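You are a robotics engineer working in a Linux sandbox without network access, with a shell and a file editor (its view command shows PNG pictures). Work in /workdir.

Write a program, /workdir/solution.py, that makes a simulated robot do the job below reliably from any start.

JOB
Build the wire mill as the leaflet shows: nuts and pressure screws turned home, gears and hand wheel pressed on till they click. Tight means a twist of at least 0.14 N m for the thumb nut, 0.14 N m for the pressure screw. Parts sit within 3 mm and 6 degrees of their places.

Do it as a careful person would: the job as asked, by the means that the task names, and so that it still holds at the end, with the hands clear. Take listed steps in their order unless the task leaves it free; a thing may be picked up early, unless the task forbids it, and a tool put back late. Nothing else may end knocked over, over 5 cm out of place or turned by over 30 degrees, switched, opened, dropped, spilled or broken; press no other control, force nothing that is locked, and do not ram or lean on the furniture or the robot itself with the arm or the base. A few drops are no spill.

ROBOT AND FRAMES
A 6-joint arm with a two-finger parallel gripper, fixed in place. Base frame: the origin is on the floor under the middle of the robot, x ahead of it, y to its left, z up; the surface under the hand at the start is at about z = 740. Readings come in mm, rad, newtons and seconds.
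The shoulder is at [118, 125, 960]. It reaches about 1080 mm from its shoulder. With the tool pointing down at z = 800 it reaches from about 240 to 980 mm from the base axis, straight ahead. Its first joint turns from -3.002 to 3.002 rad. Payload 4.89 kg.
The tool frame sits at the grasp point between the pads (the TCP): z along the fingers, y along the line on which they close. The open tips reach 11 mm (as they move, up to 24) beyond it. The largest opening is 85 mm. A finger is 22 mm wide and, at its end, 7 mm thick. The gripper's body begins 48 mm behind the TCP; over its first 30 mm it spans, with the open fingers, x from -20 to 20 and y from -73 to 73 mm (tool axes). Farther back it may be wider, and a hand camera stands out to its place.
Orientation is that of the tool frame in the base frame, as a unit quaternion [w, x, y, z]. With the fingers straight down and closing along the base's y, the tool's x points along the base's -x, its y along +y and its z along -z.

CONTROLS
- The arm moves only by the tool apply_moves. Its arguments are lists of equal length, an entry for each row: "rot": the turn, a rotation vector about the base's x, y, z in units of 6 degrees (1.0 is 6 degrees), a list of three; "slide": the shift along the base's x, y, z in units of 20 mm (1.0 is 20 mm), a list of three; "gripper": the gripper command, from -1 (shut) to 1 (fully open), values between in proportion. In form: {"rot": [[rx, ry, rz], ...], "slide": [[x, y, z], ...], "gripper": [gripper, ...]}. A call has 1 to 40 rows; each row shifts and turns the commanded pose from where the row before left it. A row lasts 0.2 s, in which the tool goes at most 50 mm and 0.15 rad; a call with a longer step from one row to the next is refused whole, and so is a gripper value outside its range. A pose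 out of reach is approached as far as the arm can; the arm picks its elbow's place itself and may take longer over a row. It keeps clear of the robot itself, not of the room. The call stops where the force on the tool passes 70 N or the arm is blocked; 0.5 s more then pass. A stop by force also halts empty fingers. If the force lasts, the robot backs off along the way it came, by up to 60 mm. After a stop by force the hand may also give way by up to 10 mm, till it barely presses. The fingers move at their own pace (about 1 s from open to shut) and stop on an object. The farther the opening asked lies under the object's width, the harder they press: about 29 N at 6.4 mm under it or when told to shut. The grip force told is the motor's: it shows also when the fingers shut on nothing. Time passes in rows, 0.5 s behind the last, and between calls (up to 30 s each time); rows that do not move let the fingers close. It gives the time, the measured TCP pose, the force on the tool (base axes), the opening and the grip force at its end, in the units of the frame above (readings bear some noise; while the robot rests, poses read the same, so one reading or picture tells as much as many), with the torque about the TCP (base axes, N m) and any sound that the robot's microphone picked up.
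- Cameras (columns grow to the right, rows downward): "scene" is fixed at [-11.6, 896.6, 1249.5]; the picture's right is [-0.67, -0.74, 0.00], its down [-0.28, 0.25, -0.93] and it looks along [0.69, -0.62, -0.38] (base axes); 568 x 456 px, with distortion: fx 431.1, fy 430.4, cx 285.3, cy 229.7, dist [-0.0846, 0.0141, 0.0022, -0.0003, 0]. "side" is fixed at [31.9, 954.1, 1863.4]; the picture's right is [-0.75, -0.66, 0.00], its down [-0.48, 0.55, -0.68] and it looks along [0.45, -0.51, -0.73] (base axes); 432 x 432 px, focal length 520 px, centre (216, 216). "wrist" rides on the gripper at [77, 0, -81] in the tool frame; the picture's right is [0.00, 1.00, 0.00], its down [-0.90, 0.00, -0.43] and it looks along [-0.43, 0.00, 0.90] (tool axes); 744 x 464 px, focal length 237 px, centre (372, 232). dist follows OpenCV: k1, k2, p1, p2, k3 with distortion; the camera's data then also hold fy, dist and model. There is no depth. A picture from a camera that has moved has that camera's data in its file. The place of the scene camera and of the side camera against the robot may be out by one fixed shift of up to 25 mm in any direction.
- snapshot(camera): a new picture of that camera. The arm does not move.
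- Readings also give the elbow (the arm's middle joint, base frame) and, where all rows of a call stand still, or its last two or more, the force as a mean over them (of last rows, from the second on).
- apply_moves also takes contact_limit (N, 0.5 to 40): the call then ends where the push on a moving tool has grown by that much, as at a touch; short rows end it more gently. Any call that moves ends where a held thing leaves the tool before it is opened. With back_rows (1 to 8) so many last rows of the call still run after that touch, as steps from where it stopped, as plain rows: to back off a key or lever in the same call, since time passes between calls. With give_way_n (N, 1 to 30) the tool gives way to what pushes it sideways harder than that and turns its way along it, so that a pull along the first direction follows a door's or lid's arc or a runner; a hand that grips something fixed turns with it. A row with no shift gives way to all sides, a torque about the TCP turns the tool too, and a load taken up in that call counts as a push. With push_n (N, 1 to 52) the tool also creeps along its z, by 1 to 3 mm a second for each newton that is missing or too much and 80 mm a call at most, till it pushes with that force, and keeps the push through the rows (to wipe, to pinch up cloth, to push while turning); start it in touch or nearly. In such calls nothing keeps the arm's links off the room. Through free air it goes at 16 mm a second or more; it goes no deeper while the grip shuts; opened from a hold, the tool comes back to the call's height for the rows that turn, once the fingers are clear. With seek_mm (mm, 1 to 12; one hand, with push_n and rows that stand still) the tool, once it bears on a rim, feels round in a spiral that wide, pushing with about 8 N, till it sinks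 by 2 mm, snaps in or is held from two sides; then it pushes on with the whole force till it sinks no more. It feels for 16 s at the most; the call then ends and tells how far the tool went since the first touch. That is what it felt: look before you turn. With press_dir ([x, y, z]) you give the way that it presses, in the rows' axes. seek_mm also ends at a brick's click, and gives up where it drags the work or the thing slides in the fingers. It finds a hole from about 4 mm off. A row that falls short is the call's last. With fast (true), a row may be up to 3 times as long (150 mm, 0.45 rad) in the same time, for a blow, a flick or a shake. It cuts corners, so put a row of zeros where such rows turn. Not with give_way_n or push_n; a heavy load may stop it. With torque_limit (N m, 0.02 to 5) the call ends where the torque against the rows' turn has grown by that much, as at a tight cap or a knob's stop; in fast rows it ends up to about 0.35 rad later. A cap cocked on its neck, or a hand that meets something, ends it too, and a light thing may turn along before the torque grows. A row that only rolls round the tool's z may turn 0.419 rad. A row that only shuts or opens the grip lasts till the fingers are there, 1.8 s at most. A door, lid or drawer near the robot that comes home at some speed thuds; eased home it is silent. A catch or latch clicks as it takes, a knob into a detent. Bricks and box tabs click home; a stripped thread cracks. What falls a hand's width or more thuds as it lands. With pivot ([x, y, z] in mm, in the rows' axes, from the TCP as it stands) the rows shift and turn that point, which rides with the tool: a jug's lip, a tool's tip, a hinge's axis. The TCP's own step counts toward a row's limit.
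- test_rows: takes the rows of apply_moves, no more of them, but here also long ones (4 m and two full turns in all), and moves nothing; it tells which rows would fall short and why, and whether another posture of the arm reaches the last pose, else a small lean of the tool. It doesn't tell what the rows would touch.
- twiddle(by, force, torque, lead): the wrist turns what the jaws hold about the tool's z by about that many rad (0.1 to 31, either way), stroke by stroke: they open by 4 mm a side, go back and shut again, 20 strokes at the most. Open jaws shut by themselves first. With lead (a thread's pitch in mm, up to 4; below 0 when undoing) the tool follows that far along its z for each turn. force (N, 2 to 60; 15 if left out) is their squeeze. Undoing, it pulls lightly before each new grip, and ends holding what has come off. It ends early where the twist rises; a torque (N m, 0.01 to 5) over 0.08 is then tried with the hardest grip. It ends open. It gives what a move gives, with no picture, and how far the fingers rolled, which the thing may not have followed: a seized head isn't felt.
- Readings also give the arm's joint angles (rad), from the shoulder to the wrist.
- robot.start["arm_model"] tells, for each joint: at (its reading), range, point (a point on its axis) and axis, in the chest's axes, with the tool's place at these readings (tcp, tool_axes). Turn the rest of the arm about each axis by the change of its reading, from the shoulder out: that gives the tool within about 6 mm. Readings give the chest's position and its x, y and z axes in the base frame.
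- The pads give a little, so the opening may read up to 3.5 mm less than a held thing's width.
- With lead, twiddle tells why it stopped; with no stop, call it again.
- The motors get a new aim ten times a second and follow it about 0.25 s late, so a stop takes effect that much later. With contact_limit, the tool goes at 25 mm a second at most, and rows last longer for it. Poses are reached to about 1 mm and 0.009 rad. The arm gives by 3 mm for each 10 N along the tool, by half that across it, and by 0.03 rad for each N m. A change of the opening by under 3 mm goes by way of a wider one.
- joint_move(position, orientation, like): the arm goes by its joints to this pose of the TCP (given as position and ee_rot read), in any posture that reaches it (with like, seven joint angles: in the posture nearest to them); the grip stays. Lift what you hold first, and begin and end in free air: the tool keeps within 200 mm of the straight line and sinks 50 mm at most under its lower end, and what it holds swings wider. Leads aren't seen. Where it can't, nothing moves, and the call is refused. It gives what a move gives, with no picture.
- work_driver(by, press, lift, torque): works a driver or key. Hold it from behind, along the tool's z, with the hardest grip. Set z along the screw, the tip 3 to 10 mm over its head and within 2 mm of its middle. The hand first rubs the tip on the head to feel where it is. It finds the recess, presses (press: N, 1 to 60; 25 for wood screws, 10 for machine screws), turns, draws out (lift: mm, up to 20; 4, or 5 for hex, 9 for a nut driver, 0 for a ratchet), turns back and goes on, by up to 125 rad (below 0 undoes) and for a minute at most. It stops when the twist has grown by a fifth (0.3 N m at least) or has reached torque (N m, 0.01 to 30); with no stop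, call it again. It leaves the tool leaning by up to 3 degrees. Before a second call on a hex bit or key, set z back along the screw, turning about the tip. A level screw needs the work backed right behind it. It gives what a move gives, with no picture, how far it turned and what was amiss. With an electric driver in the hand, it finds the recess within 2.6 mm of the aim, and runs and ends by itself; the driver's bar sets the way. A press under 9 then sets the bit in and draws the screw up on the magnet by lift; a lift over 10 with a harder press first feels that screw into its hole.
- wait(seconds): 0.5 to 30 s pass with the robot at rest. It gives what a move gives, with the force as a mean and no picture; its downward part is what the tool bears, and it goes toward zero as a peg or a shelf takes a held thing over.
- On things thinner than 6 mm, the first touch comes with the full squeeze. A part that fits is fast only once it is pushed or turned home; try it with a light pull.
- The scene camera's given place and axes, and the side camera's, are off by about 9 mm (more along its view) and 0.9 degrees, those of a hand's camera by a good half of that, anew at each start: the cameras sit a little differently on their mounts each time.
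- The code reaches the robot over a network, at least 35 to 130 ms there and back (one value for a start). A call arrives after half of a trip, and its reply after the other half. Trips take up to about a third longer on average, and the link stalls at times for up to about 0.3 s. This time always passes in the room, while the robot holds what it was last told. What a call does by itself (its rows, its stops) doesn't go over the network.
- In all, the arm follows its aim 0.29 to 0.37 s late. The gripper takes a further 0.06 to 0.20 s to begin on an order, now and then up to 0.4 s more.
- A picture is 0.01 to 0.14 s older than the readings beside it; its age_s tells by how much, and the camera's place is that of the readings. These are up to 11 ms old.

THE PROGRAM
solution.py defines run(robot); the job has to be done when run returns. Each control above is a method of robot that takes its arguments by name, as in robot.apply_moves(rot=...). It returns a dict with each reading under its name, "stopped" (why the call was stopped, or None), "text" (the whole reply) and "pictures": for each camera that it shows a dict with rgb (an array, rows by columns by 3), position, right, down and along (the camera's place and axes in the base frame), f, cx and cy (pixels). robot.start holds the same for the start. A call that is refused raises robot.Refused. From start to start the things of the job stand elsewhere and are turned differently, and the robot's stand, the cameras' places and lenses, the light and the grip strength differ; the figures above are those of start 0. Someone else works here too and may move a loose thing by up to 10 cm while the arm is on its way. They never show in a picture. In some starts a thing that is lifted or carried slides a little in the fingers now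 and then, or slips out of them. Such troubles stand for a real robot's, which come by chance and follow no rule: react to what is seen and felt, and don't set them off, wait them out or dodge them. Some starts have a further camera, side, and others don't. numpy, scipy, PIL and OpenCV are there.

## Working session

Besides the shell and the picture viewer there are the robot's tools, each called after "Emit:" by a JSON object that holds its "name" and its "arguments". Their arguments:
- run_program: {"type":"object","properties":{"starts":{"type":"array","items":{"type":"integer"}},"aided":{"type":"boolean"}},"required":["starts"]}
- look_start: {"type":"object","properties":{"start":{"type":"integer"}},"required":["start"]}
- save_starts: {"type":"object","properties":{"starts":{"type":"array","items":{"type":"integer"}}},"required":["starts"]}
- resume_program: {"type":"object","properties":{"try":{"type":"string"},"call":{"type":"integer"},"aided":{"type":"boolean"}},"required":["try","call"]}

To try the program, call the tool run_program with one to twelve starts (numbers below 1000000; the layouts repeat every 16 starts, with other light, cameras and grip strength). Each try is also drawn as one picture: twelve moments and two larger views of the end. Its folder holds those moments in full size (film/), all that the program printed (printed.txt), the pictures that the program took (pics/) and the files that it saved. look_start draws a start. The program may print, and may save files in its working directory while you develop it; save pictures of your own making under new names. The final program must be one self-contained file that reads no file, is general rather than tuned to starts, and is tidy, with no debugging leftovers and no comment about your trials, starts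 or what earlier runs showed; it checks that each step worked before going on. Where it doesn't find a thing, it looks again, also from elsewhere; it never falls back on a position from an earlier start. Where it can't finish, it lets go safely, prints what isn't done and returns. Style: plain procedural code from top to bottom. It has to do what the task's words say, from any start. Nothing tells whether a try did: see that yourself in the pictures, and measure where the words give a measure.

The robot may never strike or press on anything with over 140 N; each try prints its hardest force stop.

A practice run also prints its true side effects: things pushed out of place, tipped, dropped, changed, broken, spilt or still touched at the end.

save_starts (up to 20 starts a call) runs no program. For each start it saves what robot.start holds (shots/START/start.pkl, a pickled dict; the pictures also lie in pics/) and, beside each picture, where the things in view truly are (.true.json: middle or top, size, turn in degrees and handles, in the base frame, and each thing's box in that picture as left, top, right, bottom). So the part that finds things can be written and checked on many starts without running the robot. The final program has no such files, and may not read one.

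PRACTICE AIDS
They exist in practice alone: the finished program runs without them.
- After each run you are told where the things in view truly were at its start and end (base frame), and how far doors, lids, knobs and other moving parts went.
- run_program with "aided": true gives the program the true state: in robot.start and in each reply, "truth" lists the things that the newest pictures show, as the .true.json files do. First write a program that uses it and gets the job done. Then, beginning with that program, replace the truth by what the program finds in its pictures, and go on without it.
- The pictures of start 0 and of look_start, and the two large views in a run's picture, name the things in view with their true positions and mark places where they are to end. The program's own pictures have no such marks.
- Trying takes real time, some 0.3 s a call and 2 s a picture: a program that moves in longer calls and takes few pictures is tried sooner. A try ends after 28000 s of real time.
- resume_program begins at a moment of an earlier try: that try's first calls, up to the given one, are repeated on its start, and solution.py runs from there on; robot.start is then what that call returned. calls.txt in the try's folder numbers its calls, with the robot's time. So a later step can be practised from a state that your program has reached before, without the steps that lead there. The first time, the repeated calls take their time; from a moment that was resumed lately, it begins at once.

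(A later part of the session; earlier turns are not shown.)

Emit:
{"name": "run_program", "arguments": {"starts": [300,301,302,303,304,305,306,307,308,309,310,311]}}

```text
start 300: the program ran to its end; ended at 1128 s after 529 calls; force stops 0; side effects: none; picture: runs/027_start300/film.png
truly, at the start (base frame, mm): bronze bearing middle [1087.0, -112.0, 754.0], turned -165.0 degrees; bronze bearing middle [816.0, 96.0, 754.0], turned -70.0 degrees; red spring block middle [825.0, -14.0, 768.0], turned -59.0 degrees; red spring block middle [504.0, -210.0, 756.0], turned 60.0 degrees; black pressure block middle [950.0, -48.0, 763.0], turned 98.0 degrees; black pressure block middle [887.0, -273.0, 763.0], turned 9.0 degrees; grooved roll middle [907.0, 92.0, 772.0], turned -45.0 degrees; plain roll middle [964.0, 50.0, 772.0], turned -45.0 degrees; top plate middle [1071.0, -24.0, 777.0], turned -129.0 degrees; brass pinion middle [488.0, -437.0, 759.0], turned 98.0 degrees; black steel gear middle [520.0, -287.0, 767.0], turned -45.0 degrees; white nylon gear middle [478.0, -330.0, 767.0], turned -45.0 degrees; hand wheel middle [616.0, -314.0, 788.0], turned 135.0 degrees; thumb nut middle [799.0, -89.0, 759.0], turned -86.0 degrees; pressure screw middle [439.0, -281.0, 763.0], turned 143.0 degrees; thumb nut middle [855.0, -65.0, 759.0], turned 98.0 degrees
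truly, at the end (base frame, mm): bronze bearing middle [798.0, -222.0, 794.0], turned -135.0 degrees; bronze bearing middle [858.0, -162.0, 794.0], turned -135.0 degrees; red spring block middle [858.0, -162.0, 819.0], turned -135.0 degrees; red spring block middle [799.0, -222.0, 819.0], turned 45.0 degrees; black pressure block middle [858.0, -162.0, 847.0], turned 45.0 degrees; black pressure block middle [799.0, -222.0, 847.0], turned 45.0 degrees; grooved roll middle [816.0, -204.0, 803.0], turned -45.0 degrees; plain roll middle [824.0, -197.0, 836.0], turned -45.0 degrees; top plate middle [828.0, -191.0, 888.0], turned -135.0 degrees; brass pinion middle [828.0, -192.0, 914.0], turned 45.0 degrees; black steel gear middle [785.0, -235.0, 803.0], turned -45.0 degrees; white nylon gear middle [785.0, -235.0, 836.0], turned -45.0 degrees; hand wheel middle [761.0, -259.0, 803.0], turned 134.0 degrees; thumb nut middle [784.0, -207.0, 880.0], turned -92.0 degrees; pressure screw middle [799.0, -221.0, 882.0], turned 123.0 degrees; thumb nut middle [873.0, -177.0, 880.0], turned 77.0 degrees

start 301: the program ran to its end; ended at 981 s after 479 calls; force stops 0; side effects: none; picture: runs/027_start301/film.png
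truly, at the start (base frame, mm): bronze bearing middle [594.0, 761.0, 760.0], turned -4.0 degrees; bronze bearing middle [399.0, 560.0, 748.0], turned -133.0 degrees; red spring block middle [389.0, 745.0, 756.0], turned -1.0 degrees; red spring block middle [584.0, 272.0, 768.0], turned 161.0 degrees; black pressure block middle [485.0, 249.0, 763.0], turned -20.0 degrees; black pressure block middle [713.0, 267.0, 763.0], turned -149.0 degrees; grooved roll middle [476.0, 707.0, 772.0], turned 0.0 degrees; plain roll middle [546.0, 717.0, 772.0], turned 0.0 degrees; top plate middle [717.0, 746.0, 777.0], turned -159.0 degrees; brass pinion middle [432.0, 265.0, 771.0], turned 160.0 degrees; black steel gear middle [471.0, 165.0, 767.0], turned 0.0 degrees; white nylon gear middle [471.0, 105.0, 767.0], turned 0.0 degrees; hand wheel middle [558.0, 213.0, 788.0], turned 180.0 degrees; thumb nut middle [400.0, 444.0, 747.0], turned 140.0 degrees; pressure screw middle [767.0, 79.0, 763.0], turned 115.0 degrees; thumb nut middle [662.0, 659.0, 759.0], turned -139.0 degrees
truly, at the end (base frame, mm): bronze bearing middle [621.0, 408.0, 794.0], turned 90.0 degrees; bronze bearing middle [621.0, 492.0, 794.0], turned -90.0 degrees; red spring block middle [622.0, 408.0, 819.0], turned -90.0 degrees; red spring block middle [622.0, 492.0, 819.0], turned 90.0 degrees; black pressure block middle [621.0, 408.0, 847.0], turned -91.0 degrees; black pressure block middle [621.0, 492.0, 847.0], turned -90.0 degrees; grooved roll middle [621.0, 433.0, 803.0], turned 0.0 degrees; plain roll middle [621.0, 444.0, 836.0], turned 0.0 degrees; top plate middle [621.0, 450.0, 888.0], turned -90.0 degrees; brass pinion middle [621.0, 450.0, 914.0], turned 90.0 degrees; black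 steel gear middle [621.0, 389.0, 803.0], turned 0.0 degrees; white nylon gear middle [621.0, 389.0, 836.0], turned 0.0 degrees; hand wheel middle [622.0, 355.0, 803.0], turned 180.0 degrees; thumb nut middle [600.0, 408.0, 880.0], turned 125.0 degrees; pressure screw middle [621.0, 492.0, 882.0], turned 66.0 degrees; thumb nut middle [642.0, 492.0, 880.0], turned -151.0 degrees

start 302: the program ran to its end; ended at 1009 s after 509 calls; force stops 0; side effects: none; picture: runs/027_start302/film.png
truly, at the start (base frame, mm): bronze bearing middle [640.0, 249.0, 760.0], turned -134.0 degrees; bronze bearing middle [620.0, 43.0, 760.0], turned -8.0 degrees; red spring block middle [774.0, 539.0, 768.0], turned 142.0 degrees; red spring block middle [709.0, 236.0, 768.0], turned 78.0 degrees; black pressure block middle [483.0, 228.0, 763.0], turned -179.0 degrees; black pressure block middle [773.0, 180.0, 763.0], turned 119.0 degrees; grooved roll middle [526.0, 607.0, 772.0], turned 0.0 degrees; plain roll middle [596.0, 617.0, 772.0], turned 0.0 degrees; top plate middle [692.0, 639.0, 777.0], turned 61.0 degrees; brass pinion middle [450.0, 144.0, 759.0], turned -166.0 degrees; black steel gear middle [521.0, 65.0, 767.0], turned 0.0 degrees; white nylon gear middle [521.0, 5.0, 767.0], turned 0.0 degrees; hand wheel middle [608.0, 113.0, 788.0], turned 180.0 degrees; thumb nut middle [589.0, 502.0, 759.0], turned 80.0 degrees; pressure screw middle [537.0, 336.0, 775.0], turned -178.0 degrees; thumb nut middle [580.0, 226.0, 759.0], turned 105.0 degrees
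truly, at the end (base frame, mm): bronze bearing middle [671.0, 308.0, 794.0], turned -89.0 degrees; bronze bearing middle [671.0, 392.0, 794.0], turned -90.0 degrees; red spring block middle [671.0, 392.0, 819.0], turned 90.0 degrees; red spring block middle [671.0, 308.0, 819.0], turned 90.0 degrees; black pressure block middle [671.0, 392.0, 847.0], turned -90.0 degrees; black pressure block middle [671.0, 308.0, 847.0], turned 90.0 degrees; grooved roll middle [671.0, 333.0, 803.0], turned 0.0 degrees; plain roll middle [671.0, 343.0, 836.0], turned 0.0 degrees; top plate middle [670.0, 350.0, 888.0], turned 90.0 degrees; brass pinion middle [670.0, 350.0, 914.0], turned -90.0 degrees; black steel gear middle [671.0, 289.0, 803.0], turned 0.0 degrees; white nylon gear middle [671.0, 289.0, 836.0], turned 0.0 degrees; hand wheel middle [671.0, 255.0, 803.0], turned 179.0 degrees; thumb nut middle [650.0, 308.0, 880.0], turned 76.0 degrees; pressure screw middle [670.0, 392.0, 882.0], turned -170.0 degrees; thumb nut middle [692.0, 392.0, 880.0], turned 96.0 degrees

start 303: the program ran to its end; ended at 1127 s after 564 calls; force stops 0; side effects: none; picture: runs/027_start303/film.png
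truly, at the start (base frame, mm): bronze bearing middle [668.0, 591.0, 760.0], turned -155.0 degrees; bronze bearing middle [753.0, 552.0, 760.0], turned -101.0 degrees; red spring block middle [638.0, 845.0, 751.0], turned 117.0 degrees; red spring block middle [792.0, 281.0, 768.0], turned -90.0 degrees; black pressure block middle [587.0, 221.0, 763.0], turned 55.0 degrees; black pressure block middle [720.0, 149.0, 763.0], turned 110.0 degrees; grooved roll middle [576.0, 707.0, 772.0], turned 0.0 degrees; plain roll middle [646.0, 718.0, 772.0], turned 0.0 degrees; top plate middle [733.0, 744.0, 777.0], turned -54.0 degrees; brass pinion middle [825.0, 38.0, 753.0], turned -34.0 degrees; black steel gear middle [571.0, 165.0, 767.0], turned 0.0 degrees; white nylon gear middle [571.0, 105.0, 767.0], turned 0.0 degrees; hand wheel middle [658.0, 214.0, 788.0], turned 180.0 degrees; thumb nut middle [635.0, 455.0, 759.0], turned -35.0 degrees; pressure screw middle [517.0, 228.0, 763.0], turned 69.0 degrees; thumb nut middle [647.0, 289.0, 759.0], turned 8.0 degrees
truly, at the end (base frame, mm): bronze bearing middle [721.0, 493.0, 794.0], turned -90.0 degrees; bronze bearing middle [721.0, 408.0, 794.0], turned -90.0 degrees; red spring block middle [721.0, 408.0, 819.0], turned 90.0 degrees; red spring block middle [720.0, 493.0, 819.0], turned -90.0 degrees; black pressure block middle [720.0, 408.0, 847.0], turned 90.0 degrees; black pressure block middle [720.0, 493.0, 847.0], turned 90.0 degrees; grooved roll middle [721.0, 433.0, 803.0], turned 0.0 degrees; plain roll middle [721.0, 443.0, 836.0], turned 1.0 degrees; top plate middle [721.0, 450.0, 888.0], turned -90.0 degrees; brass pinion middle [721.0, 450.0, 914.0], turned 90.0 degrees; black steel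 gear middle [721.0, 389.0, 803.0], turned 0.0 degrees; white nylon gear middle [721.0, 389.0, 835.0], turned 1.0 degrees; hand wheel middle [721.0, 355.0, 803.0], turned 180.0 degrees; thumb nut middle [700.0, 408.0, 880.0], turned -39.0 degrees; pressure screw middle [721.0, 492.0, 882.0], turned 15.0 degrees; thumb nut middle [742.0, 492.0, 880.0], turned 1.0 degrees

start 304: the program ran to its end; ended at 1137 s after 556 calls; force stops 0; side effects: none; picture: runs/027_start304/film.png
truly, at the start (base frame, mm): bronze bearing middle [564.0, 223.0, 756.0], turned 124.0 degrees; bronze bearing middle [883.0, 219.0, 757.0], turned -81.0 degrees; red spring block middle [688.0, 196.0, 768.0], turned -138.0 degrees; red spring block middle [784.0, -50.0, 756.0], turned -91.0 degrees; black pressure block middle [745.0, 216.0, 763.0], turned -60.0 degrees; black pressure block middle [890.0, 93.0, 758.0], turned 96.0 degrees; grooved roll middle [626.0, 607.0, 772.0], turned 0.0 degrees; plain roll middle [696.0, 618.0, 772.0], turned 0.0 degrees; top plate middle [833.0, 680.0, 777.0], turned 131.0 degrees; brass pinion middle [599.0, -51.0, 759.0], turned -137.0 degrees; black steel gear middle [621.0, 65.0, 767.0], turned 0.0 degrees; white nylon gear middle [621.0, 5.0, 767.0], turned 0.0 degrees; hand wheel middle [708.0, 113.0, 788.0], turned 180.0 degrees; thumb nut middle [677.0, 423.0, 759.0], turned 119.0 degrees; pressure screw middle [854.0, 153.0, 775.0], turned 122.0 degrees; thumb nut middle [563.0, 359.0, 751.0], turned -90.0 degrees
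truly, at the end (base frame, mm): bronze bearing middle [771.0, 393.0, 794.0], turned 90.0 degrees; bronze bearing middle [771.0, 308.0, 794.0], turned -90.0 degrees; red spring block middle [771.0, 393.0, 819.0], turned -90.0 degrees; red spring block middle [771.0, 308.0, 819.0], turned -90.0 degrees; black pressure block middle [771.0, 393.0, 847.0], turned -90.0 degrees; black pressure block middle [771.0, 308.0, 847.0], turned 90.0 degrees; grooved roll middle [771.0, 333.0, 803.0], turned 0.0 degrees; plain roll middle [771.0, 344.0, 836.0], turned 0.0 degrees; top plate middle [771.0, 350.0, 888.0], turned 90.0 degrees; brass pinion middle [771.0, 350.0, 914.0], turned -90.0 degrees; black steel gear middle [771.0, 289.0, 803.0], turned 0.0 degrees; white nylon gear middle [771.0, 289.0, 836.0], turned 0.0 degrees; hand wheel middle [771.0, 255.0, 803.0], turned 180.0 degrees; thumb nut middle [792.0, 392.0, 880.0], turned 111.0 degrees; pressure screw middle [771.0, 308.0, 882.0], turned 69.0 degrees; thumb nut middle [750.0, 308.0, 880.0], turned -169.0 degrees

start 305: the program ran to its end; ended at 990 s after 509 calls; force stops 0; side effects: none; picture: runs/027_start305/film.png
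truly, at the start (base frame, mm): bronze bearing middle [628.0, 355.0, 760.0], turned -127.0 degrees; bronze bearing middle [521.0, 416.0, 759.0], turned 116.0 degrees; red spring block middle [500.0, 239.0, 756.0], turned 124.0 degrees; red spring block middle [778.0, 251.0, 768.0], turned 115.0 degrees; black pressure block middle [600.0, 297.0, 763.0], turned -11.0 degrees; black pressure block middle [661.0, 243.0, 763.0], turned 76.0 degrees; grooved roll middle [576.0, 657.0, 772.0], turned 0.0 degrees; plain roll middle [646.0, 668.0, 772.0], turned 0.0 degrees; top plate middle [745.0, 710.0, 777.0], turned -126.0 degrees; brass pinion middle [722.0, 52.0, 771.0], turned -31.0 degrees; black steel gear middle [571.0, 115.0, 767.0], turned 0.0 degrees; white nylon gear middle [571.0, 55.0, 767.0], turned 0.0 degrees; hand wheel middle [658.0, 164.0, 788.0], turned 180.0 degrees; thumb nut middle [498.0, 627.0, 747.0], turned 60.0 degrees; pressure screw middle [817.0, 153.0, 775.0], turned 99.0 degrees; thumb nut middle [806.0, 340.0, 759.0], turned 82.0 degrees
truly, at the end (base frame, mm): bronze bearing middle [721.0, 443.0, 794.0], turned -90.0 degrees; bronze bearing middle [720.0, 358.0, 794.0], turned 90.0 degrees; red spring block middle [721.0, 443.0, 819.0], turned 90.0 degrees; red spring block middle [721.0, 358.0, 819.0], turned 90.0 degrees; black pressure block middle [721.0, 443.0, 847.0], turned -90.0 degrees; black pressure block middle [721.0, 358.0, 847.0], turned 89.0 degrees; grooved roll middle [721.0, 383.0, 803.0], turned 0.0 degrees; plain roll middle [721.0, 394.0, 836.0], turned 0.0 degrees; top plate middle [721.0, 400.0, 888.0], turned -90.0 degrees; brass pinion middle [721.0, 401.0, 914.0], turned -90.0 degrees; black steel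 gear middle [721.0, 339.0, 803.0], turned 0.0 degrees; white nylon gear middle [721.0, 339.0, 836.0], turned 0.0 degrees; hand wheel middle [721.0, 306.0, 803.0], turned 179.0 degrees; thumb nut middle [742.0, 442.0, 880.0], turned 51.0 degrees; pressure screw middle [721.0, 358.0, 882.0], turned 49.0 degrees; thumb nut middle [700.0, 358.0, 880.0], turned 77.0 degrees

start 306: the program ran to its end; ended at 1007 s after 498 calls; force stops 0; side effects: none; picture: runs/027_start306/film.png
truly, at the start (base frame, mm): bronze bearing middle [451.0, 511.0, 748.0], turned -162.0 degrees; bronze bearing middle [735.0, 176.0, 760.0], turned -74.0 degrees; red spring block middle [598.0, 199.0, 768.0], turned -125.0 degrees; red spring block middle [686.0, -72.0, 756.0], turned 177.0 degrees; black pressure block middle [455.0, 79.0, 751.0], turned -36.0 degrees; black pressure block middle [657.0, 246.0, 763.0], turned -56.0 degrees; grooved roll middle [526.0, 607.0, 772.0], turned 0.0 degrees; plain roll middle [596.0, 618.0, 772.0], turned 0.0 degrees; top plate middle [733.0, 615.0, 777.0], turned -131.0 degrees; brass pinion middle [493.0, 201.0, 771.0], turned 169.0 degrees; black steel gear middle [521.0, 65.0, 767.0], turned 0.0 degrees; white nylon gear middle [521.0, 5.0, 767.0], turned 0.0 degrees; hand wheel middle [608.0, 114.0, 788.0], turned 180.0 degrees; thumb nut middle [584.0, 402.0, 759.0], turned -114.0 degrees; pressure screw middle [763.0, 4.0, 775.0], turned -53.0 degrees; thumb nut middle [735.0, 509.0, 759.0], turned 71.0 degrees
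truly, at the end (base frame, mm): bronze bearing middle [671.0, 308.0, 794.0], turned -90.0 degrees; bronze bearing middle [671.0, 393.0, 794.0], turned -90.0 degrees; red spring block middle [671.0, 309.0, 819.0], turned -90.0 degrees; red spring block middle [671.0, 393.0, 819.0], turned 90.0 degrees; black pressure block middle [671.0, 309.0, 847.0], turned -89.0 degrees; black pressure block middle [671.0, 393.0, 847.0], turned -90.0 degrees; grooved roll middle [671.0, 333.0, 803.0], turned 0.0 degrees; plain roll middle [671.0, 344.0, 836.0], turned 0.0 degrees; top plate middle [670.0, 350.0, 888.0], turned -90.0 degrees; brass pinion middle [671.0, 350.0, 914.0], turned 90.0 degrees; black steel gear middle [671.0, 289.0, 803.0], turned 0.0 degrees; white nylon gear middle [670.0, 289.0, 836.0], turned 0.0 degrees; hand wheel middle [671.0, 256.0, 803.0], turned 179.0 degrees; thumb nut middle [650.0, 309.0, 880.0], turned -122.0 degrees; pressure screw middle [670.0, 308.0, 882.0], turned -49.0 degrees; thumb nut middle [692.0, 392.0, 880.0], turned 68.0 degrees

start 307: the program ran to its end; ended at 1004 s after 504 calls; force stops 0; side effects: none; picture: runs/027_start307/film.png
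truly, at the start (base frame, mm): bronze bearing middle [502.0, 501.0, 748.0], turned 131.0 degrees; bronze bearing middle [502.0, 452.0, 748.0], turned -99.0 degrees; red spring block middle [757.0, 567.0, 768.0], turned -121.0 degrees; red spring block middle [729.0, 166.0, 768.0], turned 80.0 degrees; black pressure block middle [509.0, 283.0, 758.0], turned 79.0 degrees; black pressure block middle [543.0, 145.0, 763.0], turned 154.0 degrees; grooved roll middle [576.0, 607.0, 772.0], turned 0.0 degrees; plain roll middle [646.0, 618.0, 772.0], turned 0.0 degrees; top plate middle [772.0, 702.0, 777.0], turned 57.0 degrees; brass pinion middle [819.0, -49.0, 759.0], turned 102.0 degrees; black steel gear middle [571.0, 65.0, 767.0], turned 0.0 degrees; white nylon gear middle [571.0, 5.0, 767.0], turned 0.0 degrees; hand wheel middle [658.0, 113.0, 788.0], turned 180.0 degrees; thumb nut middle [504.0, 399.0, 747.0], turned 177.0 degrees; pressure screw middle [613.0, 350.0, 775.0], turned 49.0 degrees; thumb nut middle [655.0, 227.0, 759.0], turned -12.0 degrees
truly, at the end (base frame, mm): bronze bearing middle [721.0, 308.0, 794.0], turned 90.0 degrees; bronze bearing middle [721.0, 393.0, 794.0], turned -90.0 degrees; red spring block middle [721.0, 393.0, 819.0], turned -90.0 degrees; red spring block middle [721.0, 308.0, 819.0], turned 91.0 degrees; black pressure block middle [721.0, 308.0, 847.0], turned 91.0 degrees; black pressure block middle [721.0, 393.0, 847.0], turned 90.0 degrees; grooved roll middle [721.0, 333.0, 803.0], turned 0.0 degrees; plain roll middle [721.0, 343.0, 836.0], turned 0.0 degrees; top plate middle [721.0, 350.0, 888.0], turned 90.0 degrees; brass pinion middle [721.0, 350.0, 914.0], turned 90.0 degrees; black steel gear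 middle [721.0, 289.0, 803.0], turned 0.0 degrees; white nylon gear middle [721.0, 289.0, 836.0], turned 0.0 degrees; hand wheel middle [721.0, 256.0, 803.0], turned 180.0 degrees; thumb nut middle [700.0, 308.0, 880.0], turned -172.0 degrees; pressure screw middle [721.0, 308.0, 882.0], turned -39.0 degrees; thumb nut middle [742.0, 392.0, 880.0], turned -20.0 degrees

start 308: the program ran to its end; ended at 1125 s after 555 calls; force stops 0; side effects: none; picture: runs/027_start308/film.png
truly, at the start (base frame, mm): bronze bearing middle [562.0, 632.0, 756.0], turned 117.0 degrees; bronze bearing middle [566.0, 296.0, 756.0], turned 98.0 degrees; red spring block middle [556.0, 336.0, 762.0], turned -90.0 degrees; red spring block middle [542.0, 377.0, 751.0], turned -166.0 degrees; black pressure block middle [633.0, 413.0, 763.0], turned 100.0 degrees; black pressure block middle [621.0, -54.0, 751.0], turned -47.0 degrees; grooved roll middle [626.0, 607.0, 772.0], turned 0.0 degrees; plain roll middle [696.0, 618.0, 772.0], turned 0.0 degrees; top plate middle [785.0, 602.0, 777.0], turned -64.0 degrees; brass pinion middle [706.0, -82.0, 753.0], turned -45.0 degrees; black steel gear middle [621.0, 65.0, 767.0], turned 0.0 degrees; white nylon gear middle [621.0, 5.0, 767.0], turned 0.0 degrees; hand wheel middle [708.0, 114.0, 788.0], turned 180.0 degrees; thumb nut middle [710.0, 486.0, 759.0], turned -37.0 degrees; pressure screw middle [851.0, 88.0, 775.0], turned -108.0 degrees; thumb nut middle [682.0, 346.0, 759.0], turned -14.0 degrees
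truly, at the end (base frame, mm): bronze bearing middle [771.0, 393.0, 794.0], turned 90.0 degrees; bronze bearing middle [771.0, 308.0, 794.0], turned 90.0 degrees; red spring block middle [771.0, 393.0, 819.0], turned -90.0 degrees; red spring block middle [771.0, 308.0, 819.0], turned 90.0 degrees; black pressure block middle [771.0, 308.0, 847.0], turned 90.0 degrees; black pressure block middle [771.0, 393.0, 847.0], turned -90.0 degrees; grooved roll middle [771.0, 333.0, 803.0], turned 0.0 degrees; plain roll middle [771.0, 343.0, 836.0], turned 1.0 degrees; top plate middle [771.0, 350.0, 888.0], turned -91.0 degrees; brass pinion middle [771.0, 350.0, 914.0], turned 91.0 degrees; black steel gear middle [772.0, 289.0, 803.0], turned 0.0 degrees; white nylon gear middle [771.0, 289.0, 835.0], turned 1.0 degrees; hand wheel middle [772.0, 255.0, 803.0], turned 180.0 degrees; thumb nut middle [792.0, 392.0, 880.0], turned -43.0 degrees; pressure screw middle [771.0, 308.0, 882.0], turned -105.0 degrees; thumb nut middle [750.0, 308.0, 880.0], turned -22.0 degrees

start 309: the program ran to its end; ended at 1067 s after 548 calls; force stops 0; side effects: none; picture: runs/027_start309/film.png
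truly, at the start (base frame, mm): bronze bearing middle [586.0, 327.0, 760.0], turned 64.0 degrees; bronze bearing middle [505.0, 458.0, 760.0], turned -9.0 degrees; red spring block middle [402.0, 647.0, 756.0], turned -89.0 degrees; red spring block middle [389.0, 473.0, 751.0], turned 148.0 degrees; black pressure block middle [417.0, 231.0, 758.0], turned 63.0 degrees; black pressure block middle [407.0, 84.0, 757.0], turned -106.0 degrees; grooved roll middle [476.0, 707.0, 772.0], turned 0.0 degrees; plain roll middle [546.0, 717.0, 772.0], turned 0.0 degrees; top plate middle [706.0, 744.0, 777.0], turned 132.0 degrees; brass pinion middle [509.0, 278.0, 771.0], turned -109.0 degrees; black steel gear middle [471.0, 165.0, 767.0], turned 0.0 degrees; white nylon gear middle [471.0, 105.0, 767.0], turned 0.0 degrees; hand wheel middle [558.0, 213.0, 788.0], turned 180.0 degrees; thumb nut middle [655.0, 568.0, 759.0], turned -4.0 degrees; pressure screw middle [591.0, 96.0, 775.0], turned -113.0 degrees; thumb nut middle [530.0, 528.0, 759.0], turned -85.0 degrees
truly, at the end (base frame, mm): bronze bearing middle [620.0, 408.0, 794.0], turned 90.0 degrees; bronze bearing middle [620.0, 492.0, 794.0], turned -90.0 degrees; red spring block middle [620.0, 492.0, 819.0], turned -90.0 degrees; red spring block middle [620.0, 408.0, 819.0], turned -90.0 degrees; black pressure block middle [620.0, 492.0, 847.0], turned 90.0 degrees; black pressure block middle [620.0, 408.0, 847.0], turned -90.0 degrees; grooved roll middle [620.0, 433.0, 803.0], turned 0.0 degrees; plain roll middle [620.0, 443.0, 836.0], turned 1.0 degrees; top plate middle [621.0, 449.0, 888.0], turned 90.0 degrees; brass pinion middle [621.0, 449.0, 914.0], turned -90.0 degrees; black steel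 gear middle [620.0, 389.0, 803.0], turned 0.0 degrees; white nylon gear middle [620.0, 388.0, 835.0], turned 1.0 degrees; hand wheel middle [620.0, 355.0, 803.0], turned 179.0 degrees; thumb nut middle [599.0, 408.0, 880.0], turned -9.0 degrees; pressure screw middle [621.0, 407.0, 882.0], turned -114.0 degrees; thumb nut middle [641.0, 492.0, 880.0], turned -94.0 degrees

start 310: the program ran to its end; ended at 1076 s after 540 calls; force stops 0; side effects: none; picture: runs/027_start310/film.png
truly, at the start (base frame, mm): bronze bearing middle [617.0, 224.0, 760.0], turned -127.0 degrees; bronze bearing middle [454.0, 530.0, 748.0], turned -123.0 degrees; red spring block middle [438.0, 233.0, 751.0], turned 92.0 degrees; red spring block middle [703.0, 191.0, 768.0], turned -2.0 degrees; black pressure block middle [737.0, 525.0, 763.0], turned -106.0 degrees; black pressure block middle [443.0, 165.0, 751.0], turned 37.0 degrees; grooved roll middle [526.0, 607.0, 772.0], turned 0.0 degrees; plain roll middle [596.0, 618.0, 772.0], turned 0.0 degrees; top plate middle [741.0, 692.0, 777.0], turned -3.0 degrees; brass pinion middle [613.0, -22.0, 771.0], turned 55.0 degrees; black steel gear middle [521.0, 65.0, 767.0], turned 0.0 degrees; white nylon gear middle [521.0, 5.0, 767.0], turned 0.0 degrees; hand wheel middle [608.0, 113.0, 788.0], turned 180.0 degrees; thumb nut middle [663.0, 563.0, 759.0], turned -131.0 degrees; pressure screw middle [710.0, -82.0, 763.0], turned -116.0 degrees; thumb nut middle [584.0, 523.0, 759.0], turned 60.0 degrees
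truly, at the end (base frame, mm): bronze bearing middle [671.0, 308.0, 794.0], turned -90.0 degrees; bronze bearing middle [670.0, 392.0, 794.0], turned -90.0 degrees; red spring block middle [671.0, 307.0, 819.0], turned -90.0 degrees; red spring block middle [670.0, 392.0, 819.0], turned -90.0 degrees; black pressure block middle [670.0, 392.0, 847.0], turned -90.0 degrees; black pressure block middle [670.0, 307.0, 847.0], turned -90.0 degrees; grooved roll middle [670.0, 332.0, 803.0], turned 0.0 degrees; plain roll middle [670.0, 343.0, 836.0], turned 1.0 degrees; top plate middle [671.0, 350.0, 888.0], turned -90.0 degrees; brass pinion middle [671.0, 350.0, 914.0], turned 91.0 degrees; black steel gear middle [671.0, 288.0, 803.0], turned 0.0 degrees; white nylon gear middle [670.0, 288.0, 835.0], turned 1.0 degrees; hand wheel middle [671.0, 255.0, 803.0], turned 180.0 degrees; thumb nut middle [650.0, 307.0, 880.0], turned -138.0 degrees; pressure screw middle [671.0, 308.0, 882.0], turned -172.0 degrees; thumb nut middle [692.0, 391.0, 880.0], turned 46.0 degrees

start 311: the program ran to its end; ended at 1118 s after 585 calls; force stops 0; side effects: none; picture: runs/027_start311/film.png
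truly, at the start (base frame, mm): bronze bearing middle [1071.0, 93.0, 756.0], turned 120.0 degrees; bronze bearing middle [655.0, -386.0, 760.0], turned 135.0 degrees; red spring block middle [936.0, -153.0, 768.0], turned 106.0 degrees; red spring block middle [746.0, -142.0, 768.0], turned 40.0 degrees; black pressure block middle [706.0, -62.0, 763.0], turned -157.0 degrees; black pressure block middle [424.0, -290.0, 751.0], turned 131.0 degrees; grooved roll middle [907.0, 92.0, 772.0], turned -45.0 degrees; plain roll middle [964.0, 50.0, 772.0], turned -45.0 degrees; top plate middle [1023.0, -15.0, 777.0], turned 66.0 degrees; brass pinion middle [650.0, -103.0, 771.0], turned -107.0 degrees; black steel gear middle [520.0, -287.0, 767.0], turned -45.0 degrees; white nylon gear middle [478.0, -330.0, 767.0], turned -45.0 degrees; hand wheel middle [616.0, -314.0, 788.0], turned 135.0 degrees; thumb nut middle [782.0, -349.0, 759.0], turned -42.0 degrees; pressure screw middle [698.0, -448.0, 775.0], turned 55.0 degrees; thumb nut middle [748.0, 30.0, 751.0], turned 68.0 degrees
truly, at the end (base frame, mm): bronze bearing middle [858.0, -162.0, 794.0], turned 45.0 degrees; bronze bearing middle [798.0, -222.0, 794.0], turned -135.0 degrees; red spring block middle [858.0, -162.0, 819.0], turned 45.0 degrees; red spring block middle [798.0, -222.0, 819.0], turned 44.0 degrees; black pressure block middle [858.0, -162.0, 847.0], turned -135.0 degrees; black pressure block middle [798.0, -222.0, 847.0], turned 44.0 degrees; grooved roll middle [816.0, -204.0, 803.0], turned -45.0 degrees; plain roll middle [824.0, -197.0, 836.0], turned -45.0 degrees; top plate middle [828.0, -191.0, 888.0], turned 45.0 degrees; brass pinion middle [828.0, -192.0, 914.0],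 turned -135.0 degrees; black steel gear middle [785.0, -235.0, 803.0], turned -45.0 degrees; white nylon gear middle [785.0, -235.0, 836.0], turned -45.0 degrees; hand wheel middle [761.0, -259.0, 803.0], turned 135.0 degrees; thumb nut middle [873.0, -177.0, 880.0], turned -51.0 degrees; pressure screw middle [799.0, -221.0, 882.0], turned 9.0 degrees; thumb nut middle [784.0, -207.0, 880.0], turned -18.0 degrees
```

```bash
cd /workdir && md5sum solution.py && wc -l solution.py && ls runs | tail -15 && ls runs/027_start300
```

```text
51e1ae255e3c206e80c6032ad978fdb3  solution.py
2103 solution.py
026_start60
026_start76
026_start92
027_start300
027_start301
027_start302
027_start303
027_start304
027_start305
027_start306
027_start307
027_start308
027_start309
027_start310
027_start311
calls.txt
film
film.png
pics
printed.txt
solution.py
```

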